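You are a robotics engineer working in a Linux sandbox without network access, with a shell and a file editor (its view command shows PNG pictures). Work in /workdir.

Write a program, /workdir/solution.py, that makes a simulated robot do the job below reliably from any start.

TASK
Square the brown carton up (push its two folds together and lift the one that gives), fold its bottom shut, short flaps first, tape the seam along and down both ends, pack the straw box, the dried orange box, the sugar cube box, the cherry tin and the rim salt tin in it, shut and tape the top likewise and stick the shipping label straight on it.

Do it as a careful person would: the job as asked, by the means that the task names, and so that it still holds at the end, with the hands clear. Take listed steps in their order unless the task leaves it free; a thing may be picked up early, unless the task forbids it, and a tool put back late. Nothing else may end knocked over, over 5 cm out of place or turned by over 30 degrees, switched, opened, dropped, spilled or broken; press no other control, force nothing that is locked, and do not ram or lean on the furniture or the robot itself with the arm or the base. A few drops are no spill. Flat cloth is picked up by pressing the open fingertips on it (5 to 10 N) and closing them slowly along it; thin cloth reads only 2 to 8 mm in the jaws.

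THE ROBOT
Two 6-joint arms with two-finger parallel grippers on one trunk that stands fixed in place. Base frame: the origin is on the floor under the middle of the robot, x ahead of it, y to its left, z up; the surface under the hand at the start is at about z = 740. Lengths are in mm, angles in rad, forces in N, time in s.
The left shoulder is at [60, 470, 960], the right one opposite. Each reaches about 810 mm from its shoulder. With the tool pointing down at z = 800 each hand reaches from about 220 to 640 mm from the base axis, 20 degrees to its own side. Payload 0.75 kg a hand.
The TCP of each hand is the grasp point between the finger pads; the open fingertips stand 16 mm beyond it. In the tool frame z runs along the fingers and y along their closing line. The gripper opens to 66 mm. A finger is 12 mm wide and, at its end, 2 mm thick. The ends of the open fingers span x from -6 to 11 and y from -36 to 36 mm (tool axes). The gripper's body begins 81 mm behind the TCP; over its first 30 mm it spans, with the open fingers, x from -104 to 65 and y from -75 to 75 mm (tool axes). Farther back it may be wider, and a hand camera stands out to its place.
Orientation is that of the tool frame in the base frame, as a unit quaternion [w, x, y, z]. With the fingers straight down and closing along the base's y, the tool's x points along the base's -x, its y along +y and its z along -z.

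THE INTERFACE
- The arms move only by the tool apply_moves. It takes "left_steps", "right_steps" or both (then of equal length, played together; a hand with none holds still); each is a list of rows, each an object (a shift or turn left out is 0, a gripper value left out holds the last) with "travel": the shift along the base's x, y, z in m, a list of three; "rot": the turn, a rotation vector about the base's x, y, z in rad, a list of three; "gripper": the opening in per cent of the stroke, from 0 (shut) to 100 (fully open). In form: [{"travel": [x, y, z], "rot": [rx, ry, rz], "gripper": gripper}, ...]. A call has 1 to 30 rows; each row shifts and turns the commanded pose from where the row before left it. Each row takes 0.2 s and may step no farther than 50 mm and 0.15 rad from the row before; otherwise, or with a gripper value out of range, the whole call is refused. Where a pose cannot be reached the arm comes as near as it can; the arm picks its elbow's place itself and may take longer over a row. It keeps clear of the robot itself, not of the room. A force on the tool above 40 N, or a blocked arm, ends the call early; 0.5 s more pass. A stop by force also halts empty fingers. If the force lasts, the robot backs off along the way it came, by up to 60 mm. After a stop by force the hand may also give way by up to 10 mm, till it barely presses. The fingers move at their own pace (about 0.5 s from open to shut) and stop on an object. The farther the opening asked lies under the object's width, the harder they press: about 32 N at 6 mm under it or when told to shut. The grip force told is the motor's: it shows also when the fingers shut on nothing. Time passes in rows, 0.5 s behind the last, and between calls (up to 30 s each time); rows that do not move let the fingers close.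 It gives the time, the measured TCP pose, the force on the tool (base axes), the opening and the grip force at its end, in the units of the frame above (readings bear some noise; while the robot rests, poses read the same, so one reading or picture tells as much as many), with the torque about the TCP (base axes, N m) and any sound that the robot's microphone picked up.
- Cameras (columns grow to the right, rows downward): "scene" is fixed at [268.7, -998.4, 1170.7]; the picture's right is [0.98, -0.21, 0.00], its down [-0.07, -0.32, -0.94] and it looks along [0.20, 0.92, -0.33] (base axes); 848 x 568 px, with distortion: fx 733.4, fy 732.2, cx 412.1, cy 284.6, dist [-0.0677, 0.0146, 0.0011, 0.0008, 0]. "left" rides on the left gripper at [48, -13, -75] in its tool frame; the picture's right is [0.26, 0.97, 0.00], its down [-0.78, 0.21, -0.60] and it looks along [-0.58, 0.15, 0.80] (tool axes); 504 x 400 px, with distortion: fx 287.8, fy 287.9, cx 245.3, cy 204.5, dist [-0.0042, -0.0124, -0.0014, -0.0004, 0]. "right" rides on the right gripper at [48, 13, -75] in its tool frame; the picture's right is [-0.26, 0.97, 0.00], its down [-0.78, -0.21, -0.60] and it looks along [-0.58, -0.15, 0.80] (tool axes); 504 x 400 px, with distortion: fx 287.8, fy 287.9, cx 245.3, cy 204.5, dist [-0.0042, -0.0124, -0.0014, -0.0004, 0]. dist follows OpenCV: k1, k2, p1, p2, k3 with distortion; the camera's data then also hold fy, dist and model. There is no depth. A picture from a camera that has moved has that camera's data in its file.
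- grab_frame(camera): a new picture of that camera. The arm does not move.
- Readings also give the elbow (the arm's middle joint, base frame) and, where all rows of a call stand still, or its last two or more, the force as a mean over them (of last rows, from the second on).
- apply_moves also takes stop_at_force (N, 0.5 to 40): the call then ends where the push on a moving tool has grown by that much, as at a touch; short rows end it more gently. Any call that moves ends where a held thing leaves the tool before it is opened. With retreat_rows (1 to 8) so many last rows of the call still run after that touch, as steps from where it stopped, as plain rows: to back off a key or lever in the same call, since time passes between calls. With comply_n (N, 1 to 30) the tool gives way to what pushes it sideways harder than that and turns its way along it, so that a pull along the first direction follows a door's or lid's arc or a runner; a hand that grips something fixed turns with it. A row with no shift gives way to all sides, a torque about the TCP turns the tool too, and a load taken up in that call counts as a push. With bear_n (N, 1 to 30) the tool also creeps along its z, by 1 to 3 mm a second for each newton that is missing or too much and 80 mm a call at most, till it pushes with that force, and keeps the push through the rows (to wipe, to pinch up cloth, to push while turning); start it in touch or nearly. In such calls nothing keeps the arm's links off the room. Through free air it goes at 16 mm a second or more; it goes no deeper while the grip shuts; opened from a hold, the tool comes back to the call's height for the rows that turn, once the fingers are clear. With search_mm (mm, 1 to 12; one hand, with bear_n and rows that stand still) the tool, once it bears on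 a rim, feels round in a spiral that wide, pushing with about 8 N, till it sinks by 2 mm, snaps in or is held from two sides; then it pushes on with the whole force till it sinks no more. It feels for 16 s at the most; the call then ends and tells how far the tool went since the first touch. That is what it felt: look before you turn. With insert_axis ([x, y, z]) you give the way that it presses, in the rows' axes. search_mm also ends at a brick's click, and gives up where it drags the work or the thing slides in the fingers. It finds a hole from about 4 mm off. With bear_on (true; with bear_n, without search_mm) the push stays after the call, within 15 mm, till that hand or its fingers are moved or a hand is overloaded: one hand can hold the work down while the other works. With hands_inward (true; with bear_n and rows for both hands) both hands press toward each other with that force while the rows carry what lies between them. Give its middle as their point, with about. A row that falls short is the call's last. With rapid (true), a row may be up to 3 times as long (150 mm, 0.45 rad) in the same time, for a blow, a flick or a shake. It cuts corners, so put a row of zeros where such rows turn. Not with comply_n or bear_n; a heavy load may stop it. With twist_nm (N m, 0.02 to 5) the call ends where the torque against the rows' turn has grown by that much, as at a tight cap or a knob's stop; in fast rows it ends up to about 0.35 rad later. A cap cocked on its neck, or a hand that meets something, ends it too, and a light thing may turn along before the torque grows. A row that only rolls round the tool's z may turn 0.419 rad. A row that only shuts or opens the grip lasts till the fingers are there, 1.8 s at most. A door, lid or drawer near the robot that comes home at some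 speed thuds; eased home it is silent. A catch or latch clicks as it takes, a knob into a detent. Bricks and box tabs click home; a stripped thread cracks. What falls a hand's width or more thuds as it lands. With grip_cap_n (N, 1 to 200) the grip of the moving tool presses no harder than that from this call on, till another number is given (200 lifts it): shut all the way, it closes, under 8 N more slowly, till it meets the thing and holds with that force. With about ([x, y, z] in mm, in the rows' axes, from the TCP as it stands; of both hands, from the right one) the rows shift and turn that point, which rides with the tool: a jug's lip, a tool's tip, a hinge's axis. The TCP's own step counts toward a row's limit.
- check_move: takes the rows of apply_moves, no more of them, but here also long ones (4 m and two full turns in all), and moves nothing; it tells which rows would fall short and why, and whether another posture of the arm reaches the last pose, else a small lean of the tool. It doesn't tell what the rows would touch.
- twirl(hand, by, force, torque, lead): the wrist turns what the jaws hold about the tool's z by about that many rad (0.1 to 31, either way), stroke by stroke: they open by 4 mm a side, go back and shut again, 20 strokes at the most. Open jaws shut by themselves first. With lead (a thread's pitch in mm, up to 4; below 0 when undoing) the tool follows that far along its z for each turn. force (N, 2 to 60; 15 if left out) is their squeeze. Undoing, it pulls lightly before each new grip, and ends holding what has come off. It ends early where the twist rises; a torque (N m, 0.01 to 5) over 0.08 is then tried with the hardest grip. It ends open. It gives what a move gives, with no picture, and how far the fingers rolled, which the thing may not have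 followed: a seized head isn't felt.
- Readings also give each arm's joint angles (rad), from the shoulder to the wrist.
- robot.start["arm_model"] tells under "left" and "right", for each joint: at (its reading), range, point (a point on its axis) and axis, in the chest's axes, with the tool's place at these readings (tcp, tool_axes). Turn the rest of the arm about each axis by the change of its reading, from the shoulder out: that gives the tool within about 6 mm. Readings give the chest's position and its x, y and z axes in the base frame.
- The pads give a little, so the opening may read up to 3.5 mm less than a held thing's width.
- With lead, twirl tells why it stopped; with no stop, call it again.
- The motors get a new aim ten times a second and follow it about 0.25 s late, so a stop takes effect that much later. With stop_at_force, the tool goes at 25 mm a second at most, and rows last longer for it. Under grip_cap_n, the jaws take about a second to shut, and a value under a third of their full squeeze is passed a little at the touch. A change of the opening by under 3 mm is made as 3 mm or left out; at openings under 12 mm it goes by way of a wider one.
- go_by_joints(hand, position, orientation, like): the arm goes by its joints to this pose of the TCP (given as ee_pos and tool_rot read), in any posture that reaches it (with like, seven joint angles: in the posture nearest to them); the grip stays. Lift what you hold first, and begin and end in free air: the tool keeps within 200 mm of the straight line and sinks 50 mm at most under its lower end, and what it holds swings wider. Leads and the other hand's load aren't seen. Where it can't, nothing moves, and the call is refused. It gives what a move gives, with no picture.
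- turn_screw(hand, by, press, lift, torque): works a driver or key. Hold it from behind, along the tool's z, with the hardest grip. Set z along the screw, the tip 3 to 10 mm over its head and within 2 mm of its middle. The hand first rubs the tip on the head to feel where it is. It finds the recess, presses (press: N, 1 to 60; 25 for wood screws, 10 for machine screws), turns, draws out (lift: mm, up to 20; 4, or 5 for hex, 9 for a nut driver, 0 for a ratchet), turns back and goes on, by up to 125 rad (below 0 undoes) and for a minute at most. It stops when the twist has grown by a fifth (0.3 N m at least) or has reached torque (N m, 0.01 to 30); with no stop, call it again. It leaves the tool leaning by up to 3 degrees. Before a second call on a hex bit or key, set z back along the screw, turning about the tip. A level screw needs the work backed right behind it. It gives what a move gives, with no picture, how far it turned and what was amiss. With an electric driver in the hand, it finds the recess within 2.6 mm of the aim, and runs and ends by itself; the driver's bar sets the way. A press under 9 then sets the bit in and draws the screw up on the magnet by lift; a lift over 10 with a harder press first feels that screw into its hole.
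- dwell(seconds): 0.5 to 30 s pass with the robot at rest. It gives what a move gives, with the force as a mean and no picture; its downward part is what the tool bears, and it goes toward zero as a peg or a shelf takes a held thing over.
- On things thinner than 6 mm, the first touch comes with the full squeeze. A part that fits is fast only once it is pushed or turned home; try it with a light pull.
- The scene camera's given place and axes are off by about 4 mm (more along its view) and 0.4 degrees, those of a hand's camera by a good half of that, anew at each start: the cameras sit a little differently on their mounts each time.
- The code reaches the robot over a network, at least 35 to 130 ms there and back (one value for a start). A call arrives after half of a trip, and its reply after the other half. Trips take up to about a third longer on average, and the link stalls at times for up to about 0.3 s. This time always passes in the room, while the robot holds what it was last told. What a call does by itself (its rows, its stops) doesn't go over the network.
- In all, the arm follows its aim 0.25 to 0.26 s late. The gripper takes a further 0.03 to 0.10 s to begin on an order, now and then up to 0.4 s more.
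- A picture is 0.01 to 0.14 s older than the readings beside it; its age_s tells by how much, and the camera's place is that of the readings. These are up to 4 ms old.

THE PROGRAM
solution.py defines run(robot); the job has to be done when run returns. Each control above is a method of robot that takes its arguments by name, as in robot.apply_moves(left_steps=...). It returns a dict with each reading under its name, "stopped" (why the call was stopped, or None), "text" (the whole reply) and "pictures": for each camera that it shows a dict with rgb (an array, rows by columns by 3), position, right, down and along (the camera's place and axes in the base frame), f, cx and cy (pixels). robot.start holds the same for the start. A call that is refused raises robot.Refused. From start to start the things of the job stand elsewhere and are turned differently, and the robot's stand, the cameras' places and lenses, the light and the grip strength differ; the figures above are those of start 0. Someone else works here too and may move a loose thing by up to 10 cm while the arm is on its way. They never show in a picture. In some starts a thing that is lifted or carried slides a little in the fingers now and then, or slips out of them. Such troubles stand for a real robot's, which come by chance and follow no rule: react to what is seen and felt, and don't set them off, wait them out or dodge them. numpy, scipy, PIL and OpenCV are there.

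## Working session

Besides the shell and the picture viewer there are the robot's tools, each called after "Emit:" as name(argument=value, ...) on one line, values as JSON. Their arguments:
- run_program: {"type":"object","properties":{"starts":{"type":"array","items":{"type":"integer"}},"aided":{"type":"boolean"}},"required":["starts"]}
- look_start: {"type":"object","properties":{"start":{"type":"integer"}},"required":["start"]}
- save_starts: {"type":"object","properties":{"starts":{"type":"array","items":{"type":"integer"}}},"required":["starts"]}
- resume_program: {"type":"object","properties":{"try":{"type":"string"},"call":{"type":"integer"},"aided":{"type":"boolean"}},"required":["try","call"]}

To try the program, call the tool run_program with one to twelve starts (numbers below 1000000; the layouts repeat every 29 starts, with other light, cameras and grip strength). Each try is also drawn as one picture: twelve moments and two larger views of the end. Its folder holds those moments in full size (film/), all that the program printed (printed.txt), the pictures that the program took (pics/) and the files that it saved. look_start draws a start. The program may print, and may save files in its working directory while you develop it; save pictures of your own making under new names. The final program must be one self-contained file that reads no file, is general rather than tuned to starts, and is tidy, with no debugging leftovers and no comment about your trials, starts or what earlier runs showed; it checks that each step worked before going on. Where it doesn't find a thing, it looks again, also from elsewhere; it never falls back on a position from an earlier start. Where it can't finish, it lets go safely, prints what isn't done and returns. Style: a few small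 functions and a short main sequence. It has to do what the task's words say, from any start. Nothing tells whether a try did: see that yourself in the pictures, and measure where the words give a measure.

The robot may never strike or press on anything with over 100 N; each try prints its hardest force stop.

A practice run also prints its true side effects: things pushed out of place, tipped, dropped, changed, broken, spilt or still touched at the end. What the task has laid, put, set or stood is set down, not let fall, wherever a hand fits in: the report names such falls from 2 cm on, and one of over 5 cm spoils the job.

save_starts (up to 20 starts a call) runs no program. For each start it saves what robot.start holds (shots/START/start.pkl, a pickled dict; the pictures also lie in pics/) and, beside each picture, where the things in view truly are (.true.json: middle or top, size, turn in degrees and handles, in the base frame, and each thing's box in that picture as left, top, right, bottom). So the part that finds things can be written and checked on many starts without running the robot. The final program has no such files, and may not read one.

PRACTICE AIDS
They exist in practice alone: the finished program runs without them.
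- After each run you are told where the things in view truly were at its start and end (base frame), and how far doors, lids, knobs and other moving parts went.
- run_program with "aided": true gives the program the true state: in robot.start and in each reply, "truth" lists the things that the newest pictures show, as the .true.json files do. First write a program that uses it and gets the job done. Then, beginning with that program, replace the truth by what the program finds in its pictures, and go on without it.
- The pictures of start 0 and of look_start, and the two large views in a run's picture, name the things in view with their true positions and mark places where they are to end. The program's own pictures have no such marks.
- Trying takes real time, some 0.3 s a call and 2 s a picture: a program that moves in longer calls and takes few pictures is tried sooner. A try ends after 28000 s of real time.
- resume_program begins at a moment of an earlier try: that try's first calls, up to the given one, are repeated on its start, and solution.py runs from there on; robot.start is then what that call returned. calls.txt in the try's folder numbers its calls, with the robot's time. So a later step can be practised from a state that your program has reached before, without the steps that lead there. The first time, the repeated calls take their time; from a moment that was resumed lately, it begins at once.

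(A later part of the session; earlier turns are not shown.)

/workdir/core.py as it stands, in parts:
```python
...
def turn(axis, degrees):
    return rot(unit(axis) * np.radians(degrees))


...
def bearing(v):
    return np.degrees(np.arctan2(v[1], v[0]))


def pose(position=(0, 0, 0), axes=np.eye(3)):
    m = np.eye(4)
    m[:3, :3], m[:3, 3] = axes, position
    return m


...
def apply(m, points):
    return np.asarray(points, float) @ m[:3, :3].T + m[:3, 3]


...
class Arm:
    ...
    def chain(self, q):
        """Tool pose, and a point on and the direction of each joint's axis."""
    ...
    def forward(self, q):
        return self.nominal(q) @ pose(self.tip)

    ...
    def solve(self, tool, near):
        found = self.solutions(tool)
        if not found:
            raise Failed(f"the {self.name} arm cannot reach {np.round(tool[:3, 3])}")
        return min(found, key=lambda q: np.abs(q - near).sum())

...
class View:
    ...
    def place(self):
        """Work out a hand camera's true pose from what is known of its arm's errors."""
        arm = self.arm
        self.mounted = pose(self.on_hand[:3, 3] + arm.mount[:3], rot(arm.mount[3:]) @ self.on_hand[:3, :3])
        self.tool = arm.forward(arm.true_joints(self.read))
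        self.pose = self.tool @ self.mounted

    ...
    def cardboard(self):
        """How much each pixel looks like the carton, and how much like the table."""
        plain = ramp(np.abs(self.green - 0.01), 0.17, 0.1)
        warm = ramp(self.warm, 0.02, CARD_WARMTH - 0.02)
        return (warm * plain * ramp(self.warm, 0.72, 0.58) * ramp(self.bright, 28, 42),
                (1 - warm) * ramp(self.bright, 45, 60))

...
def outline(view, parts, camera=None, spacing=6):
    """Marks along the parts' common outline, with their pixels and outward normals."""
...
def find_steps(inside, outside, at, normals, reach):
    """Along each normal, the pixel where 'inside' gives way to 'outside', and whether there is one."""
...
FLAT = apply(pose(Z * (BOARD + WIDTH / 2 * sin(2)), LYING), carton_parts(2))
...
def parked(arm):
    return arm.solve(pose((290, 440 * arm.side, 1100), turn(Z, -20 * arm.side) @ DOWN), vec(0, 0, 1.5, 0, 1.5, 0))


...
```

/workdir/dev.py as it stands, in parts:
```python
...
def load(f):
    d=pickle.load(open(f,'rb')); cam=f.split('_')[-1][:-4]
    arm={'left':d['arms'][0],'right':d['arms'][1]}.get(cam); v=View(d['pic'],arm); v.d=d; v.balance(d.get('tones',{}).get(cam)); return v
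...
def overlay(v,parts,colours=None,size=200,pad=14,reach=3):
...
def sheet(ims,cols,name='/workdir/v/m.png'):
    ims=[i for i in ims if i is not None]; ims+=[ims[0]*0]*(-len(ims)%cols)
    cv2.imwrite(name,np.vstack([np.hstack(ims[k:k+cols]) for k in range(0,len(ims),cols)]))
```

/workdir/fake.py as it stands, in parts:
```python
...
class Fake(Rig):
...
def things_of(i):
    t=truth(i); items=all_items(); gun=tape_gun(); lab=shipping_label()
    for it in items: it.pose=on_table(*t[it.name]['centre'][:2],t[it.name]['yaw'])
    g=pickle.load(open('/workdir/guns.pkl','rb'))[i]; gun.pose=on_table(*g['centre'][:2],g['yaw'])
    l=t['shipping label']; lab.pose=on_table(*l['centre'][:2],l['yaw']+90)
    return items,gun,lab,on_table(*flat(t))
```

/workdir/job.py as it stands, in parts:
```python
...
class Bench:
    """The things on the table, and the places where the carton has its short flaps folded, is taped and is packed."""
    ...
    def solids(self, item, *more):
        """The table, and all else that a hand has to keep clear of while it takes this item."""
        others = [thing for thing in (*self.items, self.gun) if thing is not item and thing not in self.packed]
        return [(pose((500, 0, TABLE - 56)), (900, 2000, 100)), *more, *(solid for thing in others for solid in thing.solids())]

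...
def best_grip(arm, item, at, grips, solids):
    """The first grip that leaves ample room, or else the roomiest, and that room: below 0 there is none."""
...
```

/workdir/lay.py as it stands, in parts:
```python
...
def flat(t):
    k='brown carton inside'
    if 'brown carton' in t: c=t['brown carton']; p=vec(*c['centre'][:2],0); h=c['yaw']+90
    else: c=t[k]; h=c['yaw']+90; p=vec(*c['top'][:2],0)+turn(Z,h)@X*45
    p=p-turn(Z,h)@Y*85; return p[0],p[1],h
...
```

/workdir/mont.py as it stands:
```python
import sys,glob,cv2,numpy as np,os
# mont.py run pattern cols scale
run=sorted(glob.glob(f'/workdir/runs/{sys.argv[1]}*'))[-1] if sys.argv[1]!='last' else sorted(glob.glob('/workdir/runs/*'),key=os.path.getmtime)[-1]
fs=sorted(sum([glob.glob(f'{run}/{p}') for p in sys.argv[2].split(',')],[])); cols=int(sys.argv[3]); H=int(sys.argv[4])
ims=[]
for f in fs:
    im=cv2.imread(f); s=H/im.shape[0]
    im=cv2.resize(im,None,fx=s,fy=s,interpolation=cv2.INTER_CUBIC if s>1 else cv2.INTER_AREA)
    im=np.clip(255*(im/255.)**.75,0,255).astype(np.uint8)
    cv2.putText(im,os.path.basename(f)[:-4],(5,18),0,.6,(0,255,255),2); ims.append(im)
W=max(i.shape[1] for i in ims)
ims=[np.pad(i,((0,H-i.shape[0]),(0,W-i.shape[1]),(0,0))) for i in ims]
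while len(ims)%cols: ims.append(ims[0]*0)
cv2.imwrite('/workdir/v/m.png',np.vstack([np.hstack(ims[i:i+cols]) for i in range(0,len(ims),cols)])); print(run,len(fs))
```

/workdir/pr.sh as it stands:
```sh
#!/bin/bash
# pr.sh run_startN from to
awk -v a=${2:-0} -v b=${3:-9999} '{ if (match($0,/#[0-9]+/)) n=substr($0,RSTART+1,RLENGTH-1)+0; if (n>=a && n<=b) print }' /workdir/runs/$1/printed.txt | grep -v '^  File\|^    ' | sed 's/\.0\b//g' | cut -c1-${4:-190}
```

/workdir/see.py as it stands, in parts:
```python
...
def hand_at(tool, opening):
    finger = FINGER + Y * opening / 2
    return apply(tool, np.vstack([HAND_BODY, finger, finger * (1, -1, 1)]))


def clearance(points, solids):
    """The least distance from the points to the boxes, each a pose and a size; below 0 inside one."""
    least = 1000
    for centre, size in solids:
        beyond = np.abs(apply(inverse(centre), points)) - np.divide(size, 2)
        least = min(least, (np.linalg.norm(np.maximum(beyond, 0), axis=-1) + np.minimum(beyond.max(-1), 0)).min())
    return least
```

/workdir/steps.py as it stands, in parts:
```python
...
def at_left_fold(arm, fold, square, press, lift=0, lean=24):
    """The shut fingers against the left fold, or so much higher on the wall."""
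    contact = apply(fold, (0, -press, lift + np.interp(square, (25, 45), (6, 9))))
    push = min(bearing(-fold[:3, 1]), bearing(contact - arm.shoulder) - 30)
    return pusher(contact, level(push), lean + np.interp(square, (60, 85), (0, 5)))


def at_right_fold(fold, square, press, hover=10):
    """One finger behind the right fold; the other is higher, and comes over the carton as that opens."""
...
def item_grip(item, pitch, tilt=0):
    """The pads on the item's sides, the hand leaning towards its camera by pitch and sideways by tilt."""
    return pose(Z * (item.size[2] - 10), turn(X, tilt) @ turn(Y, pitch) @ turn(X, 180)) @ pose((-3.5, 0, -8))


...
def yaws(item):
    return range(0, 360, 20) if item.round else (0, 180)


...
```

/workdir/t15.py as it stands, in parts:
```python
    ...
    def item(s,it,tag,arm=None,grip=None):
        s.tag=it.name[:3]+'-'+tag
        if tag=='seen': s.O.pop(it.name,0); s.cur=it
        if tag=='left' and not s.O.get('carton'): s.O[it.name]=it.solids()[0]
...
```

Emit:
resume_program(try="084_start0", call=49, aided=true)

```text
start 0: the program ran to its end; ended at 129 s after 29 calls; force stops 0; side effects: kit label is still touched; picture: runs/086_start0/film.png
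truly, at the start (base frame, mm): brown carton middle [475.0, 35.0, 742.0], turned -90.0 degrees; straw box middle [310.0, 156.0, 753.0], turned -89.0 degrees; brown carton inside top [430.0, 35.0, 828.0], turned -90.0 degrees; dried orange box middle [402.0, 339.0, 757.0], turned -90.0 degrees; sugar cube box middle [507.0, 465.0, 755.0], turned -127.0 degrees; cherry tin middle [587.0, 300.0, 760.0], turned 159.0 degrees; rim salt tin middle [646.0, 207.0, 754.0], turned -94.0 degrees; shipping label middle [565.0, -505.0, 815.0], turned -90.0 degrees; brown carton left bottom flap middle [385.0, 70.0, 749.0], turned to 0.0 degrees (shut 90.0, open 0.0); brown carton left wall middle [475.0, 70.0, 749.0], turned to 2.0 degrees (shut 90.0, open 0.0); brown carton front bottom flap middle [381.0, 35.0, 742.0], turned to 0.0 degrees (shut 90.0, open 0.0); brown carton back bottom flap middle [381.0, -135.0, 752.0], turned to 0.0 degrees (shut 90.0, open 0.0); brown carton right bottom flap middle [385.0, -170.0, 745.0], turned to -0.0 degrees (shut 90.0, open 0.0); brown carton left top flap middle [565.0, 70.0, 749.0], turned to 0.0 degrees (shut 90.0, open 0.0); brown carton back wall middle [475.0, -135.0, 752.0], turned to 178.0 degrees (shut 90.0, open 0.0); brown carton front top flap middle [569.0, 35.0, 742.0], turned to 0.0 degrees (shut 90.0, open 0.0)
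truly, at the end (base frame, mm): brown carton middle [475.0, 35.0, 742.0], turned -90.0 degrees; straw box middle [310.0, 156.0, 753.0], turned -89.0 degrees; brown carton inside top [430.0, 35.0, 828.0], turned -90.0 degrees; dried orange box middle [402.0, 339.0, 757.0], turned -90.0 degrees; sugar cube box middle [507.0, 465.0, 755.0], turned -127.0 degrees; cherry tin middle [587.0, 300.0, 760.0], turned 159.0 degrees; rim salt tin middle [646.0, 207.0, 754.0], turned -94.0 degrees; shipping label middle [488.0, -353.0, 940.0], turned -88.0 degrees; red tape gun middle [514.0, -363.0, 769.0], turned 5.0 degrees; label feeder middle [591.0, -505.0, 777.0], turned -90.0 degrees; brown carton right wall middle [475.0, -170.0, 745.0], turned to 2.0 degrees (shut 90.0, open 0.0); brown carton right bottom flap middle [385.0, -170.0, 745.0], turned to -0.0 degrees (shut 90.0, open 0.0); brown carton right top flap middle [565.0, -170.0, 745.0], turned to -0.0 degrees (shut 90.0, open 0.0); brown carton back wall middle [475.0, -135.0, 752.0], turned to 178.0 degrees (shut 90.0, open 0.0); brown carton back bottom flap middle [381.0, -135.0, 752.0], turned to 0.0 degrees (shut 90.0, open 0.0); brown carton back top flap middle [569.0, -135.0, 752.0], turned to 0.0 degrees (shut 90.0, open 0.0)
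truly, parts that move: brown carton left bottom flap turns from 90 (shut) to 0 (open) degrees: 0 at the start, 0 to 0 on the way, 0 at the end; brown carton left wall turns from 90 (shut) to 0 (open) degrees: 2 at the start, 2 to 2 on the way, 2 at the end; brown carton front bottom flap turns from 90 (shut) to 0 (open) degrees: 0 at the start, 0 to 0 on the way, 0 at the end; brown carton back bottom flap turns from 90 (shut) to 0 (open) degrees: 0 at the start, 0 to 0 on the way, 0 at the end; brown carton right bottom flap turns from 90 (shut) to 0 (open) degrees: -0 at the start, -0 to -0 on the way, -0 at the end; brown carton left top flap turns from 90 (shut) to 0 (open) degrees: 0 at the start, 0 to 0 on the way, 0 at the end; brown carton back wall turns from 90 (shut) to 0 (open) degrees: 178 at the start, 178 to 178 on the way, 178 at the end; brown carton front top flap turns from 90 (shut) to 0 (open) degrees: 0 at the start, 0 to 0 on the way, 0 at the end
[[   1.      0.01    0.    568.34]
 [  -0.01    1.      0.   -509.  ]
 [   0.      0.      1.    740.  ]
 [   0.      0.      0.      1.  ]]
[array([-0.57,  0.76,  1.91,  1.63,  1.27, -0.84]), array([-0.57,  0.76,  1.91, -1.51, -1.27,  2.3 ])]
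#56 at {'centre': [565.0, -505.0, 815.0], 'size': [76.0, 114.0, 0.0], 'yaw': -90.0, 'tilt': 0, 'foot_top_z': [814.0, 816.0]} w 24.1 e [ 0.1 -0.5 -0. ] F [-7.  3.  4.] [-0.59  0.76  1.91  1.68  1.29 -0.87]
#59 pinched {'centre': [566.0, -505.0, 821.0], 'size': [76.0, 114.0, 0.0], 'yaw': -90.0, 'tilt': 0, 'foot_top_z': [815.0, 827.0]} w 0.0 e [ 2.  -0.4  3.5] F [-10.   0.  12.] [-0.59  0.76  1.91  1.69  1.3  -0.88]
#62 up0 {'centre': [563.0, -503.0, 826.0], 'size': [76.0, 114.0, 0.0], 'yaw': -90.0, 'tilt': 11, 'foot_top_z': [815.0, 838.0]} w 0.0 e [-0.3  0.6 -0.8] F [ 6. -4. -8.] [-0.59  0.72  1.93  1.67  1.29 -0.84]
#64 up1 {'centre': [564.0, -504.0, 836.0], 'size': [76.0, 114.0, 0.0], 'yaw': -89.0, 'tilt': 22, 'foot_top_z': [815.0, 857.0]} w 0.0 e [-1.2  0.2 -0.9] F [ 1. -0. -5.] [-0.58  0.67  1.93  1.66  1.28 -0.78]
#66 up2 {'centre': [571.0, -507.0, 850.0], 'size': [76.0, 114.0, 0.0], 'yaw': -86.0, 'tilt': 35, 'foot_top_z': [817.0, 883.0]} w 0.0 e [0.  0.3 0.1] F [-2.  1. -5.] [-0.56  0.61  1.9   1.65  1.26 -0.7 ]
#68 up3 {'centre': [575.0, -507.0, 890.0], 'size': [76.0, 114.0, 0.0], 'yaw': -86.0, 'tilt': 36, 'foot_top_z': [857.0, 923.0]} w 0.0 e [-0.4 -1.   0.4] F [-2.  0. -6.] [-0.56  0.52  1.89  1.61  1.26 -0.58]
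#70 up4 {'centre': [556.0, -505.0, 949.0], 'size': [76.0, 114.0, 0.0], 'yaw': -86.0, 'tilt': 36, 'foot_top_z': [916.0, 983.0]} w 0.0 e [ 0.4 -0.1 -0.2] F [ 9. -5. -4.] [-0.59  0.34  1.93  1.56  1.29 -0.45]
#73 carried {'centre': [494.0, -356.0, 949.0], 'size': [76.0, 114.0, 0.0], 'yaw': -86.0, 'tilt': 36, 'foot_top_z': [916.0, 982.0]} w 0.0 e [-0.7 -1.3  1. ] F [ 6. -3. -4.] [-0.24  0.06  2.38  1.88  1.06 -0.65]
#76 opened {'centre': [489.0, -353.0, 941.0], 'size': [76.0, 114.0, 0.0], 'yaw': -89.0, 'tilt': 41, 'foot_top_z': [906.0, 977.0]} w 20.0 e [-1.   0.1  0.7] F [ 6. -3. -5.] [-0.23  0.05  2.38  1.89  1.06 -0.65]
```

```bash
cd /workdir && cat crop.py; ls runs/086_start0 | grep png; python3 mont.py 086 'p_*scene.png' 3 340
```

```text
import sys,glob,cv2,numpy as np,os
# crop.py run pattern x0 y0 x1 y1 scale cols
run=sorted(glob.glob(f'/workdir/runs/{sys.argv[1]}*'))[-1] if sys.argv[1]!='last' else sorted(glob.glob('/workdir/runs/*'),key=os.path.getmtime)[-1]
fs=sorted(sum([glob.glob(f'{run}/{p}') for p in sys.argv[2].split(',')],[])); x0,y0,x1,y1=map(int,sys.argv[3:7]); s=float(sys.argv[7]); cols=int(sys.argv[8])
ims=[]
for f in fs:
    im=cv2.resize(cv2.imread(f)[y0:y1,x0:x1],None,fx=s,fy=s,interpolation=cv2.INTER_CUBIC); im=np.clip(255*(im/255.)**.7,0,255).astype(np.uint8)
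    cv2.putText(im,os.path.basename(f)[:-4],(5,18),0,.6,(0,255,255),2); ims.append(im)
while len(ims)%cols: ims.append(ims[0]*0)
cv2.imwrite('/workdir/v/m.png',np.vstack([np.hstack(ims[i:i+cols]) for i in range(0,len(ims),cols)])); print(run,len(fs))
film.png
p_057_scene.png
p_058_right.png
p_060_scene.png
p_061_right.png
p_063_scene.png
p_065_scene.png
p_067_scene.png
p_069_scene.png
p_071_scene.png
p_072_right.png
p_074_scene.png
p_075_right.png
p_077_scene.png
p_078_right.png
/workdir/runs/086_start0 9
```

View /workdir/v/m.png

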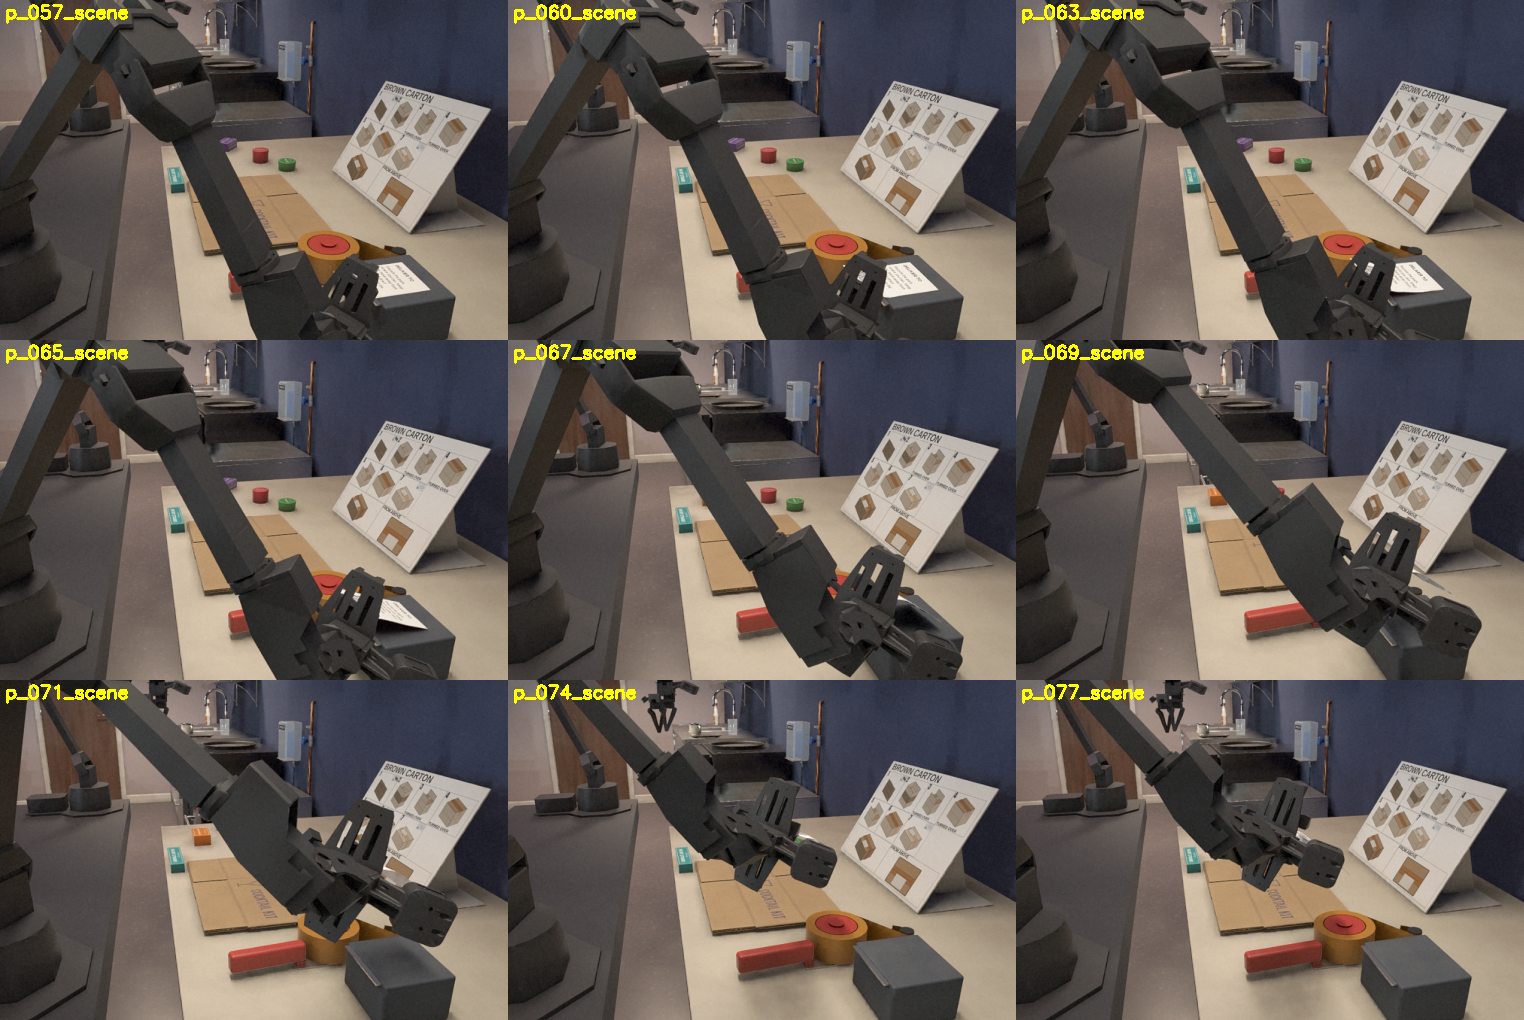

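```bash
cd /workdir && python3 mont.py 086 'p_*right.png' 3 400
```

```text
/workdir/runs/086_start0 5
```

View /workdir/v/m.png

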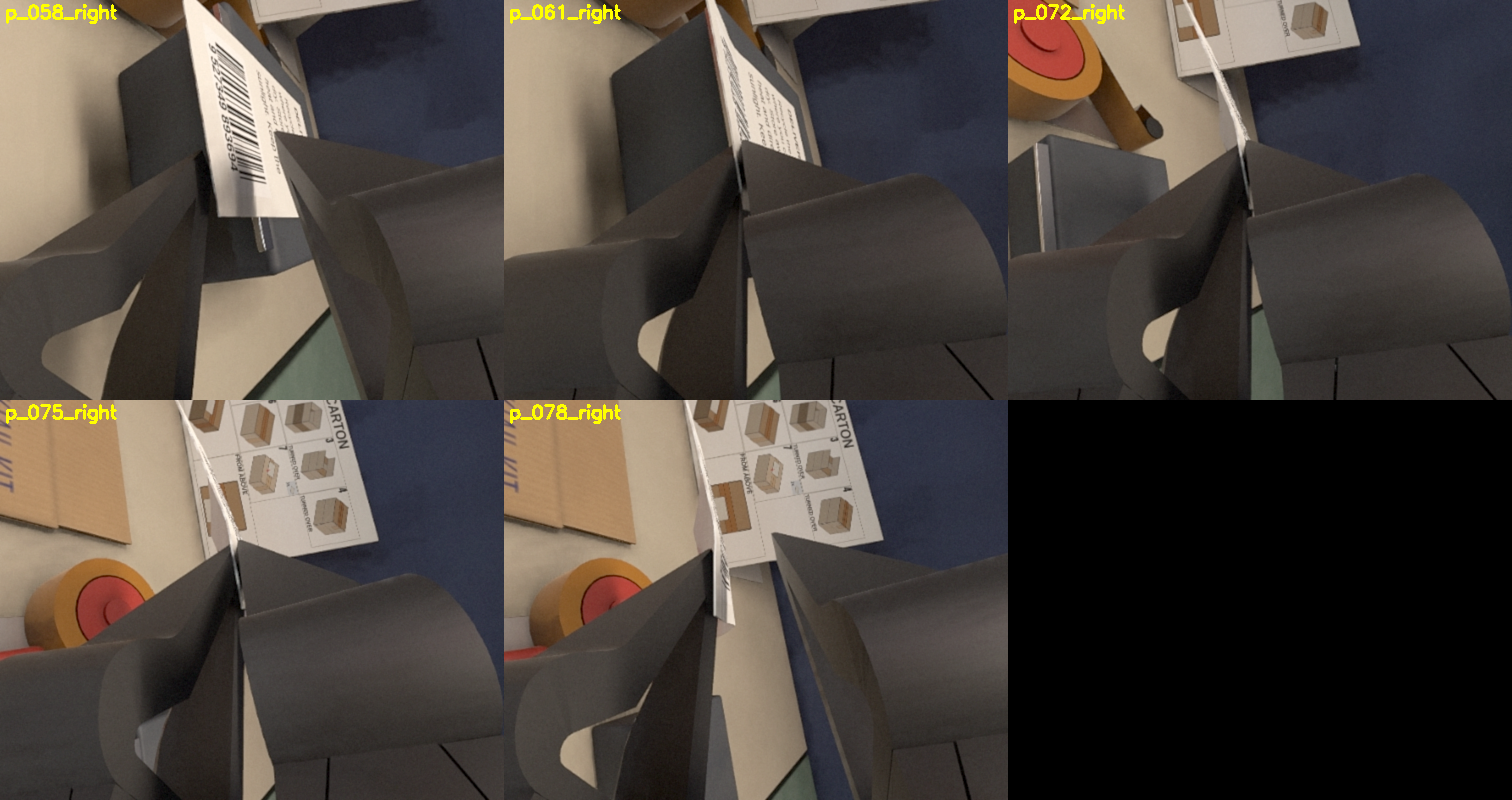

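```bash
cd /workdir
cat > ld.py <<'EOF'
from dev import *
def loads(run):
    out=[]; f=open(f'/workdir/runs/{run}/load.pkl','rb')
    while True:
        try: out.append(pickle.load(f))
        except EOFError: return out
if __name__=='__main__':
    run=sys.argv[1]; st=pickle.load(open(f'/workdir/runs/{run}/marks.pkl','rb')); d=pickle.loads(list(st.values())[-1]); arms=d['arms']
    calls=[l.split() for l in open(f'/workdir/runs/{run}/calls.txt') if 'apply_moves' in l]
    L=loads(run); calls=calls[-len(L):]
    for c,rec in zip(calls,L):
        n=int(c[0].rstrip(':.'))
        if int(sys.argv[2])<=n<=int(sys.argv[3]):
            s=f'#{n}'
            for a,(name,q,t,sl,F,M) in zip(arms,rec):
                G,T=a.forward(q),a.forward(t); s+=f' | tip {np.round(apply(T,(3.7,0,16)),1)} e {np.round(T[:3,3]-G[:3,3],1)} F {np.round(F)}'
            print(s)
EOF
head -3 runs/085_start11/calls.txt; sed -n 68,76p runs/085_start11/calls.txt | cut -c1-200; python3 ld.py 085_start11 68 76; ./pr.sh 085_start11 0 52; echo; ./pr.sh 085_start24 60 200 | grep -v 'true\|located' | head -12
```

```text
1 1.4 s go_by_joints
2 3.2 s go_by_joints
3 5.7 s apply_moves
68 144.7 s apply_moves
69 146.4 s apply_moves
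70 148.4 s apply_moves
71 149.2 s apply_moves
72 150.0 s apply_moves
73 150.9 s apply_moves
74 152.0 s apply_moves
75 154.2 s apply_moves
#68 | tip [305.  112.7 876.9] e [-0.1 -0.3  0.9] F [ 2. -1.  5.] | tip [ 508.3 -209.6  894.3] e [0.1 0.7 0.9] F [-6. -3.  2.]
#69 | tip [303.8 112.7 757.4] e [-1.3 -0.3  1.4] F [ 2. -1.  3.] | tip [ 508.2 -210.1  774.7] e [-0.1  0.3  1.3] F [3. 1. 4.]
#70 | tip [295.9 134.4 752.4] e [ 1.4  1.  -0.6] F [-6.  7.  3.] | tip [ 521.1 -238.3  766.5] e [-2.   0.5  0.1] F [-7. -1.  5.]
#71 | tip [292.8 133.3 752.5] e [-1.5 -0.1 -0.4] F [-5.  6.  2.] | tip [ 524.3 -238.1  767.2] e [1.1 0.6 0.7] F [-9. -3.  3.]
#72 | tip [294.6 133.1 753.1] e [ 0.2 -0.3  0.1] F [-5.  3.  4.] | tip [ 524.9 -238.   766.9] e [1.7 0.7 0.4] F [-10.  -3.   3.]
#73 | tip [295.2 132.3 753.6] e [ 0.8 -1.   0.5] F [-3.  4.  4.] | tip [ 523.7 -239.6  766. ] e [ 0.6 -0.9 -0.5] F [10.  6. -5.]
#74 | tip [295.8 132.4 745.1] e [ 0.8 -0.1  1.1] F [-5.  6.  6.] | tip [ 522.5 -239.1  753.3] e [-0.6 -0.3  1.9] F [-2.  1.  6.]
#75 | tip [301.8 117.  745. ] e [-7.7 12.7  1.1] F [ 3. -4. -0.] | tip [ 525.2 -242.6  758.6] e [ 17.6 -33.6 -16.5] F [-1. -2.  2.]
#48 straw  seen true [314, 294, 753] 51 tilt 0  est [309.5 296.   51.9] score 0.75 m 1.00
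#48 dried  seen true [441, 288, 757] -171 tilt 0  est [434.9 296.6  10.1] score 0.61 m 0.64
#48 sugar  seen true [576, 175, 755] 166 tilt 0  est [573.  173.8 -15.3] score 0.66 m 0.76
#48 cherry seen true [422, 422, 760] -68 tilt 0  est [416.7 427.4 -13.1] score 0.68 m 0.68
#48 rim sa seen true [553, 364, 754] -127 tilt 0  est [551.2 369.6  39.3] score 0.87 m 0.97
#48 tape g seen true [464, -330, 769] 5 tilt 0  est [ 467.9 -325.7    5.6] score 0.47 m 0.42
#48 shippi seen true [564, -554, 815] -58 tilt 0  est [ 570.4 -548.4   32.8] score 0.82 m 0.49
[393.83 -59.63] [[410, -30, 3], [410, -70, 60], [410, 26, 85]]
== mark bench at call 48
#51 sugar  seen true [576, 175, 755] 166 tilt 0  est [571.4 180.9 -13.8] score 0.85 m 1.14

== mark cleared at call 73
#81 10 front [402, 112, 743] -89 0 in [358, 111, 830] -89 lw=2.3 rw=2.3
#82 25 front [405, 111, 742] -88 0 in [360, 109, 829] -88 lw=20.5 rw=20.5
#84 85 front [404, -59, 746] -87 1 in [361, -63, 833] -87 lw=88.6 rw=88.6
#85 held front [405, -59, 745] -86 1 in [362, -64, 832] -86 lw=89.1 rw=89.1
#86 left up front [407, -59, 742] -87 1 in [363, -62, 830] -87 lw=88.2 rw=88.2
#87 105 front [409, -55, 742] -89 0 in [365, -56, 828] -89 lw=106.3 rw=106.3
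#88 left off front [409, -55, 742] -89 0 in [364, -56, 828] -89 lw=106.6 rw=106.6
#89 120 front [409, -55, 742] -89 0 in [364, -56, 828] -89 lw=120.9 rw=120.9
#90 135 front [410, -57, 742] -90 0 in [365, -58, 828] -90 lw=135 rw=135
#92 90 front [409, -57, 742] -90 1 in [365, -57, 830] -90 lw=98.2 rw=98.2
#93 free front [409, -57, 742] -90 0 in [364, -57, 828] -90 lw=93.5 rw=93.5
```

```bash
cd /workdir && grep -n "mark cleared" runs/085_start24/printed.txt runs/084_start0/printed.txt; python3 ld.py 084_start0 95 104; ./pr.sh 084_start0 95 117 | cut -c1-150; ls runs/085_start11/film
```

```text
runs/085_start24/printed.txt:17:== mark cleared at call 73
runs/084_start0/printed.txt:24:== mark cleared at call 94
#95 | tip [479.1 143.1 878.9] e [-1.   1.   2.8] F [-9.  5.  1.] | tip [ 507.5 -241.   893.1] e [-1.9 -1.8 -0.3] F [-8. -5.  1.]
#96 | tip [478.7 141.5 757.9] e [-1.4 -0.6  1.9] F [1. 1. 3.] | tip [ 510.3 -238.4  773.9] e [1.  0.7 0.4] F [2. 1. 2.]
#97 | tip [481.2 163.4 754.1] e [ 1.  -1.7  1.1] F [-8.  5.  4.] | tip [ 510.4 -272.6  766.4] e [ 1.2 -1.4 -0. ] F [1. 0. 4.]
#98 | tip [478.9 165.3 751.2] e [-1.3  0.2 -1.8] F [ 4. -0.  3.] | tip [ 508.9 -271.4  765. ] e [-0.3 -0.2 -1.4] F [-1. -1.  4.]
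#99 | tip [480.4 165.3 752.9] e [ 0.2  0.2 -0.1] F [-9.  4.  3.] | tip [ 507.  -270.8  764.4] e [-2.1  0.4 -2. ] F [ 4.  1. -4.]
#100 | tip [480.3 165.8 752.8] e [ 0.1  0.6 -0.1] F [-9.  3.  2.] | tip [ 508.3 -271.5  765.6] e [-0.9 -0.3 -0.8] F [ 3.  2. -4.]
#101 | tip [482.7 164.6 747.1] e [2.4 0.5 3.1] F [-6.  4.  4.] | tip [ 511.1 -271.8  753.1] e [ 1.7 -0.6  1.7] F [-3. -2.  8.]
#102 | tip [493.2 154.7 744.8] e [12.8 22.3  1. ] F [-12.  25.  10.] | tip [ 515.  -267.   767.5] e [  5.7 -29.1  -7.6] F [ -4. -20.  -6.]
#103 | tip [493.1 154.8 744.3] e [12.7 22.4  0.4] F [-10.  24.  10.] | tip [ 519.7 -252.7  820.1] e [ 10.  -27.3   2.5] F [ -4. -21.   0.]
#104 | tip [481.6  64.1 745.7] e [ 1.8  2.2 -0.9] F [-11.  10.   3.] | tip [ 502.1 -186.7  909. ] e [ 1.4 -3.8  0.6] F [-10.  -5.  -1.]
#102 10 front [488, 32, 742] -92 0 in [444, 33, 829] -92 lw=6.9 rw=6.9
#103 25 front [490, 32, 742] -92 0 in [445, 32, 829] -92 lw=25.2 rw=25.2
#105 85 front [477, -68, 744] -92 1 in [433, -68, 831] -92 lw=86.7 rw=86.7
#106 held front [478, -69, 744] -92 1 in [434, -69, 831] -92 lw=87.5 rw=87.5
#107 left up front [478, -69, 742] -92 0 in [434, -67, 829] -92 lw=86.6 rw=86.6
#108 105 front [479, -64, 742] -93 0 in [434, -62, 829] -93 lw=104.4 rw=104.4
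#109 left off front [479, -64, 742] -93 0 in [434, -62, 828] -93 lw=104.7 rw=104.7
#110 120 front [479, -64, 742] -93 0 in [434, -62, 828] -93 lw=118.5 rw=118.5
#111 135 front [477, -70, 742] -95 0 in [433, -66, 828] -95 lw=135 rw=135
#113 90 front [477, -69, 742] -95 0 in [433, -66, 829] -95 lw=96 rw=96
#114 free front [477, -69, 742] -95 0 in [433, -66, 828] -95 lw=93.4 rw=93.4
#117 located [481.9 -65.6 828.6] -4.7 sq 93.4 [] m 0.82 | #117  =
== mark square at call 117
00_0s.png
01_11s.png
02_25s.png
03_41s.png
04_60s.png
05_73s.png
06_79s.png
07_92s.png
08_110s.png
09_123s.png
10_140s.png
11_154s.png
```

```bash
cd /workdir && cat > l2.py <<'EOF'
from fake import *
from job import *
def aligned(item,pitches,tilts,ends):
    end=item.size[0]/2-18
    return [(t,al,p,y,pose(X*al,turn(Z,y))@item_grip(item,p,t)) for t in tilts for al in ([0,end,-end] if ends and not item.round else [0]) for p in pitches for y in yaws(item)]
for i in range(29):
    g=Fake(i); b=Bench.__new__(Bench); b.items,b.gun,b.label,b.flat=things_of(i); b.packed=[]
    for it in b.items:
        S=b.solids(it,(b.flat,(274,410,20)))
        r0=best_grip(g.left,it,it.pose,[x[-1] for x in aligned(it,(0,20,-20,35,-35,50,-50),(0,),False)],S)[0]
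        if r0<0.08:
            out=f'{i} {it.name[:6]} {np.round(it.pose[:2,3])} h{bearing(it.pose[:3,0]):.0f}'
            for arm in g.arms:
                d=it.pose[:3,3]-arm.shoulder; out+=f' | {arm.name[0]} d{np.hypot(*d[:2]):.0f} rel{(bearing(it.pose[:3,0])-bearing(d)+90)%180-90:.0f}'
                for P,T,E in (((0,20,-20,35,-35,50,-50,60,-60),(0,),False),((0,20,-20,35,-35,50,-50,60,-60),(0,),True),((0,20,-20,35,-35,50,-50,60,-60),(10,-10,18,-18),True),((0,20,-20,35,-35,50,-50,60,-60),(25,-25,32,-32),True)):
                    out+=f' {best_grip(arm,it,it.pose,[x[-1] for x in aligned(it,P,T,E)],S)[0]:.2f}'
            print(out)
EOF
OMP_NUM_THREADS=1 python3 l2.py; ./pr.sh 085_start9 48 70; ./pr.sh 085_start19 48 99
```

```text
0 straw  [310. 156.] h-89 | l d401 rel-38 0.06 0.35 0.22 0.05 | r d674 rel23 0.06 0.06 0.12 0.03
2 sugar  [659. 132.] h44 | l d688 rel73 -1.00 -1.00 -1.00 0.03 | r d849 rel-1 -1.00 -1.00 -1.00 -1.00
9 dried  [704. 212.] h-92 | l d694 rel-70 -1.00 -1.00 -1.00 0.06 | r d938 rel41 -1.00 -1.00 -1.00 -1.00
19 sugar  [ 553. -103.] h-68 | l d756 rel-19 -1.00 -1.00 -0.06 -0.19 | r d615 rel75 -1.00 -1.00 0.16 0.09
22 sugar  [592.  18.] h6 | l d698 rel46 -1.00 -1.00 0.12 0.07 | r d722 rel-37 -1.00 -1.00 0.09 0.07
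27 sugar  [599.  57.] h78 | l d679 rel-65 -1.00 -1.00 0.06 0.05 | r d754 rel34 -1.00 -1.00 -1.00 -0.19
#48 straw  seen true [383, 546, 753] -90 tilt 0  est [380.1 544.  -89.9] score 0.91 m 0.68
#48 dried  seen true [704, 212, 757] -92 tilt 0  est [700.4 208.7  84.4] score 0.78 m 0.65
#48 sugar  seen true [499, 435, 755] 97 tilt 0  est [497.1 431.9 -83. ] score 0.86 m 0.74
#48 cherry seen true [638, 438, 760] 84 tilt 0  est [637.  434.9  -1.1] score 0.88 m 0.89
#48 rim sa seen true [607, 576, 754] 12 tilt 0  est [604.  574.4  48.4] score 0.62 m 0.95
#48 tape g seen true [564, -213, 769] 5 tilt 0 STALE est [ 562.8 -216.6    3.7] score 0.54 m 0.36
#48 shippi seen true [615, -355, 815] -90 tilt 0  est [ 611.9 -355.8   -0.1] score 0.83 m 0.42
[521.19  97.97] [[461, -10, 3], [426, -55, 60], [461, 72, 85]]
== mark bench at call 48
#51 dried  seen true [704, 212, 757] -92 tilt 0  est [700.8 209.6 -89.2] score 0.74 m 0.43
  #58 >> ['stopped in row 1 (left hand): the force on the tool passed its limit at 40 N (the readings are from after the stop); the commanded pose is now the measured one']
Traceback (most recent call last):
core.Failed: a move was cut short: stopped in row 1 (left hand): the force on the tool passed its limit at 40 N (the readings are from after the stop); the commanded pose is now the measured
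#48 straw  seen true [330, 192, 753] -117 tilt 0  est [330.  192.7  62.8] score 0.81 m 0.98
#48 dried  seen true [557, 307, 757] -117 tilt 0  est [558.3 308.7  62.2] score 0.84 m 0.74
#48 sugar  seen true [553, -103, 755] -68 tilt 0  est [556.1 -98.2 -70.3] score 0.82 m 0.66
#48 cherry seen true [418, 332, 760] 9 tilt 0  est [420.  338.3  -0.6] score 0.54 m 0.62
#48 rim sa seen true [458, 171, 754] -150 tilt 0  est [461.  174.8   0.6] score 0.70 m 0.80
#48 tape g seen true [414, -413, 769] 5 tilt 0  est [ 418.3 -415.     3.5] score 0.42 m 0.34
#48 shippi seen true [465, -555, 815] -90 tilt 0  est [ 471.2 -552.8   -0.4] score 0.80 m 0.59
[377.28 -98.57] [[410, -30, 3], [410, -70, 60], [390, 11, 85]]
== mark bench at call 48
#51 sugar  seen true [553, -103, 755] -68 tilt 0  est [ 553.6 -101.1  -68.7] score 0.78 m 0.70
#55 sugar  gripped true [560, -95, 755] -83 tilt 0  w 50 e [ 2.4 -1.  -1. ] F [-5. -2.  2.] held [ 556.  -102.1  754. ]
#56 sugar  lifted true [559, -97, 980] -83 tilt 0  w 50 e [ 2.1 -2.3 -1.3] F [ 0.  0. -6.] held [ 555.9 -103.4  978.7]
#59 sugar  over true [380, -11, 796] -74 tilt 1  w 49.7 e [-0.3  0.8 -0.3] F [-7. -6.  3.]
#60 sugar  down true [379, 10, 766] -74 tilt 1  w 49.7 e [-0.7  1.1 -0.8] F [-6. -8.  3.]
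#61 sugar  open true [379, 10, 766] -74 tilt 2  w 58.8 e [-0.5  1.9 -0.9] F [-0.  0.  0.]
#62 sugar  left true [379, 10, 766] -74 tilt 2  w 58.8 e [-0.7  0.3 -0.5] F [-9. -9. -3.]
#68 sugar  seen true [379, 10, 766] -74 tilt 2  est [385.1   4.7 -73.1] score 0.82 m 0.45
#74 sugar  gripped true [380, 8, 766] -75 tilt 2  w 45.5 e [ 0.1 -2.6  2.2] F [-7. 10.  4.] held [385.3   2.  757.2]
  #75 >> ['stopped in row 10 (left hand): the held thing left the tool; the commanded pose is now the measured one']
Traceback (most recent call last):
core.Failed: a move was cut short: stopped in row 10 (left hand): the held thing left the tool; the commanded pose is now the measured one
```

```bash
cd /workdir && cat > l3.py <<'EOF'
from fake import *
from job import *
for i in range(29):
    g=Fake(i); items,gun,lab,flat=things_of(i)
    fold=flat@pose(Y*205); out=f'{i} h{bearing(flat[:3,0]):.0f}'
    for arm,T,d in ((g.left,at_left_fold(g.left,fold,2,0),-flat[:3,1]),(g.right,at_right_fold(fold,2,0),flat[:3,1])):
        q=arm.solve(T,parked(arm)); tool,pts,ax=arm.chain(q); tip=apply(tool,(3.7,0,16) if arm.side>0 else (0,33,16))
        J=np.cross(ax,tip-pts); dq=np.radians(SOFTNESS*(J@(d*22))/1000); dx=J.T@dq
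        out+=f' | {arm.name[0]} side,along,z {np.round([dx@flat[:3,0],dx@d,dx[2]])}'
    P=hand_at(at_right_fold(fold,2,-7),66)
    out+=' gun '+str([round(clearance(P+flat[:3,0]*o,gun.solids())) for o in(-40,-20,0,20,40)])
    print(out)
EOF
OMP_NUM_THREADS=1 python3 l3.py
```

```text
0 h0 | l side,along,z [-7. 31. 13.] | r side,along,z [ 1. 33. 12.] gun [28, 26, 23, 21, 18]
1 h5 | l side,along,z [-3. 24. 10.] | r side,along,z [-4. 38. 14.] gun [37, 28, 26, 19, -1]
2 h0 | l side,along,z [-6. 29. 11.] | r side,along,z [-2. 36. 14.] gun [16, 13, 11, 8, 5]
3 h0 | l side,along,z [-3. 24. 11.] | r side,along,z [ 2. 34. 15.] gun [14, 8, 5, 5, 5]
4 h2 | l side,along,z [-8. 30. 17.] | r side,along,z [ 2. 30.  8.] gun [21, 21, 16, 13, 7]
5 h15 | l side,along,z [ 5. 19. 12.] | r side,along,z [-2. 37. 12.] gun [27, 18, 13, 17, 24]
6 h13 | l side,along,z [-1. 26. 23.] | r side,along,z [-2. 27.  1.] gun [-3, 3, -12, -15, -13]
7 h0 | l side,along,z [-1. 21. 11.] | r side,along,z [ 4. 32. 15.] gun [13, 10, 10, 11, 7]
8 h0 | l side,along,z [-3. 24. 11.] | r side,along,z [ 2. 34. 15.] gun [38, 32, 31, 32, 33]
9 h0 | l side,along,z [-6. 34.  6.] | r side,along,z [-13.  44.  18.] gun [26, 22, 20, 21, 22]
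10 h0 | l side,along,z [-3. 24. 11.] | r side,along,z [ 2. 34. 15.] gun [47, 42, 40, 40, 34]
11 h27 | l side,along,z [ 6. 26. 21.] | r side,along,z [-2. 35. -1.] gun [-15, -18, -24, -17, -9]
12 h-15 | l side,along,z [-14.  47.  12.] | r side,along,z [ 6. 30. 13.] gun [54, 51, 44, 36, 32]
13 h16 | l side,along,z [ 2. 23. 17.] | r side,along,z [-2. 38.  7.] gun [53, 46, 39, 35, 27]
14 h0 | l side,along,z [-7. 31. 13.] | r side,along,z [ 1. 33. 12.] gun [49, 46, 42, 34, 27]
15 h0 | l side,along,z [-7. 31. 13.] | r side,along,z [ 1. 33. 12.] gun [18, 15, 13, 11, 9]
16 h-3 | l side,along,z [-3. 24. 11.] | r side,along,z [ 5. 32. 14.] gun [36, 31, 12, -7, -17]
17 h-18 | l side,along,z [-5. 36.  3.] | r side,along,z [-2. 35. 20.] gun [16, 16, 16, 16, 8]
18 h0 | l side,along,z [-7. 31. 13.] | r side,along,z [ 1. 33. 12.] gun [12, 7, 6, 8, 7]
19 h0 | l side,along,z [-2. 25. 16.] | r side,along,z [ 8. 25. 10.] gun [23, 21, 19, 17, 15]
20 h0 | l side,along,z [-7. 31. 13.] | r side,along,z [ 1. 33. 12.] gun [21, 18, 16, 13, 10]
21 h0 | l side,along,z [-2. 24. 12.] | r side,along,z [ 4. 31. 13.] gun [2, -7, -8, -8, -7]
22 h-1 | l side,along,z [-2. 22. 11.] | r side,along,z [ 5. 32. 14.] gun [40, 21, 1, -11, -13]
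23 h10 | l side,along,z [ 0. 23. 16.] | r side,along,z [ 0. 33.  8.] gun [25, 14, 11, 17, 21]
24 h3 | l side,along,z [-1. 20. 10.] | r side,along,z [ 1. 34. 15.] gun [-11, -15, -19, -23, -18]
25 h15 | l side,along,z [ 2. 20. 13.] | r side,along,z [-4. 41. 10.] gun [33, 34, 30, 29, 35]
26 h-14 | l side,along,z [-7. 32.  9.] | r side,along,z [ 4. 33. 15.] gun [48, 44, 41, 37, 34]
27 h0 | l side,along,z [-3. 24. 11.] | r side,along,z [ 2. 34. 15.] gun [10, 5, 5, 5, 1]
28 h7 | l side,along,z [ 2. 21. 14.] | r side,along,z [ 3. 31. 12.] gun [5, 9, 13, 2, 1]
```

```bash
cd /workdir
cat > l4.py <<'EOF'
from dev import *
from job import *
import glob
ims=[]
for run in ('085_start11','085_start19','085_start24','085_start9','084_start0'):
    d=pickle.loads(pickle.load(open(f'runs/{run}/marks.pkl','rb'))['bench']); b=d['mem']['bench']; arms={a.name:a for a in d['arms']}
    fs=sorted(glob.glob(f'runs/{run}/p_0[0-4]*.pkl'))[:20]; V=[]
    for f in fs:
        v=load(f); v.arm=arms[v.arm.name]; v.place(); V.append(v)
    out=[]
    for v in V:
        ins,outs=v.cardboard(); marks,at,n=outline(v,apply(b.flat,FLAT),spacing=9); found,edge=find_steps(ins,outs,at,n,3)
        seen=(map_coordinates(ins+outs,[at[:,1],at[:,0]],order=0)>.5).sum(); good=(found&(np.abs(((edge-at)*n).sum(1))<1.5)).sum()
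        out.append(f'{good}/{seen}')
    print(run,' '.join(out))
    ims.append(overlay(V[-1],apply(b.gun.pose,b.gun.parts),b.gun.colours,400))
sheet(ims,3)
EOF
python3 l4.py; sed -n 335,362p core.py
```

```text
085_start11 90/105 103/110 90/105 70/85 83/96 90/108 94/103 68/90 73/83 92/104 102/113 65/86 83/105 69/83 93/126 75/79 83/90 77/101 2/22 20/34
085_start19 98/109 133/133 83/100 85/86 89/101 88/98 106/114 89/98 100/106 73/80 100/104 91/102 92/101 95/103 102/105 82/84 75/84 91/101 9/15 60/66
085_start24 106/118 94/96 94/100 99/115 84/107 86/101 90/116 56/80 76/89 92/103 94/106 91/107 73/83 102/109 77/82 83/98 65/67 60/63 9/34 19/20
085_start9 97/97 79/82 94/99 83/91 74/91 77/83 107/115 108/110 68/88 71/74 90/97 61/67 97/107 83/93 86/93 112/115 83/86 100/100 82/91 0/5
084_start0 88/91 108/109 104/106 87/88 82/88 84/89 98/101 84/92 78/79 106/111 96/98 74/88 92/101 89/98 106/114 79/92 76/83 94/96 2/15 35/42
        arm = self.arm
        self.mounted = pose(self.on_hand[:3, 3] + arm.mount[:3], rot(arm.mount[3:]) @ self.on_hand[:3, :3])
        self.tool = arm.forward(arm.true_joints(self.read))
        self.pose = self.tool @ self.mounted

    def balance(self, tone=None):
        """Make the colours relative to the table's; without a guess at its tone, find it beside the carton's."""
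        grid = np.stack(np.meshgrid(np.arange(280, 660, 5.0), np.arange(-480, 520, 5.0), [TABLE]), -1).reshape(-1, 3)
        warm, green, bright = (self.sample(image, grid) for image in (self.warm, self.green, self.bright))
        lit = (bright > 60) & (np.abs(green) < 0.13)
        if tone is None:
            levels = np.arange(-0.2, 1.0, 0.01)
            table, card = ((np.abs(warm[lit, None] - levels - d) < 0.05).sum(0) for d in (0, CARD_WARMTH))
            tone = vec(levels[np.argmax(table * (card + 0.1 * lit.sum()))], 0.02)
        table = lit & (np.abs(warm - tone[0]) < 0.09)
        if table.sum() > 150:
            tone = vec(np.median(warm[table]), np.median(green[table]))
        self.warm, self.green = self.warm - tone[0], self.green - tone[1]
        return tone

    def cardboard(self):
        """How much each pixel looks like the carton, and how much like the table."""
        plain = ramp(np.abs(self.green - 0.01), 0.17, 0.1)
        warm = ramp(self.warm, 0.02, CARD_WARMTH - 0.02)
        return (warm * plain * ramp(self.warm, 0.72, 0.58) * ramp(self.bright, 28, 42),
                (1 - warm) * ramp(self.bright, 45, 60))

    def tinted(self, warm, green):
```

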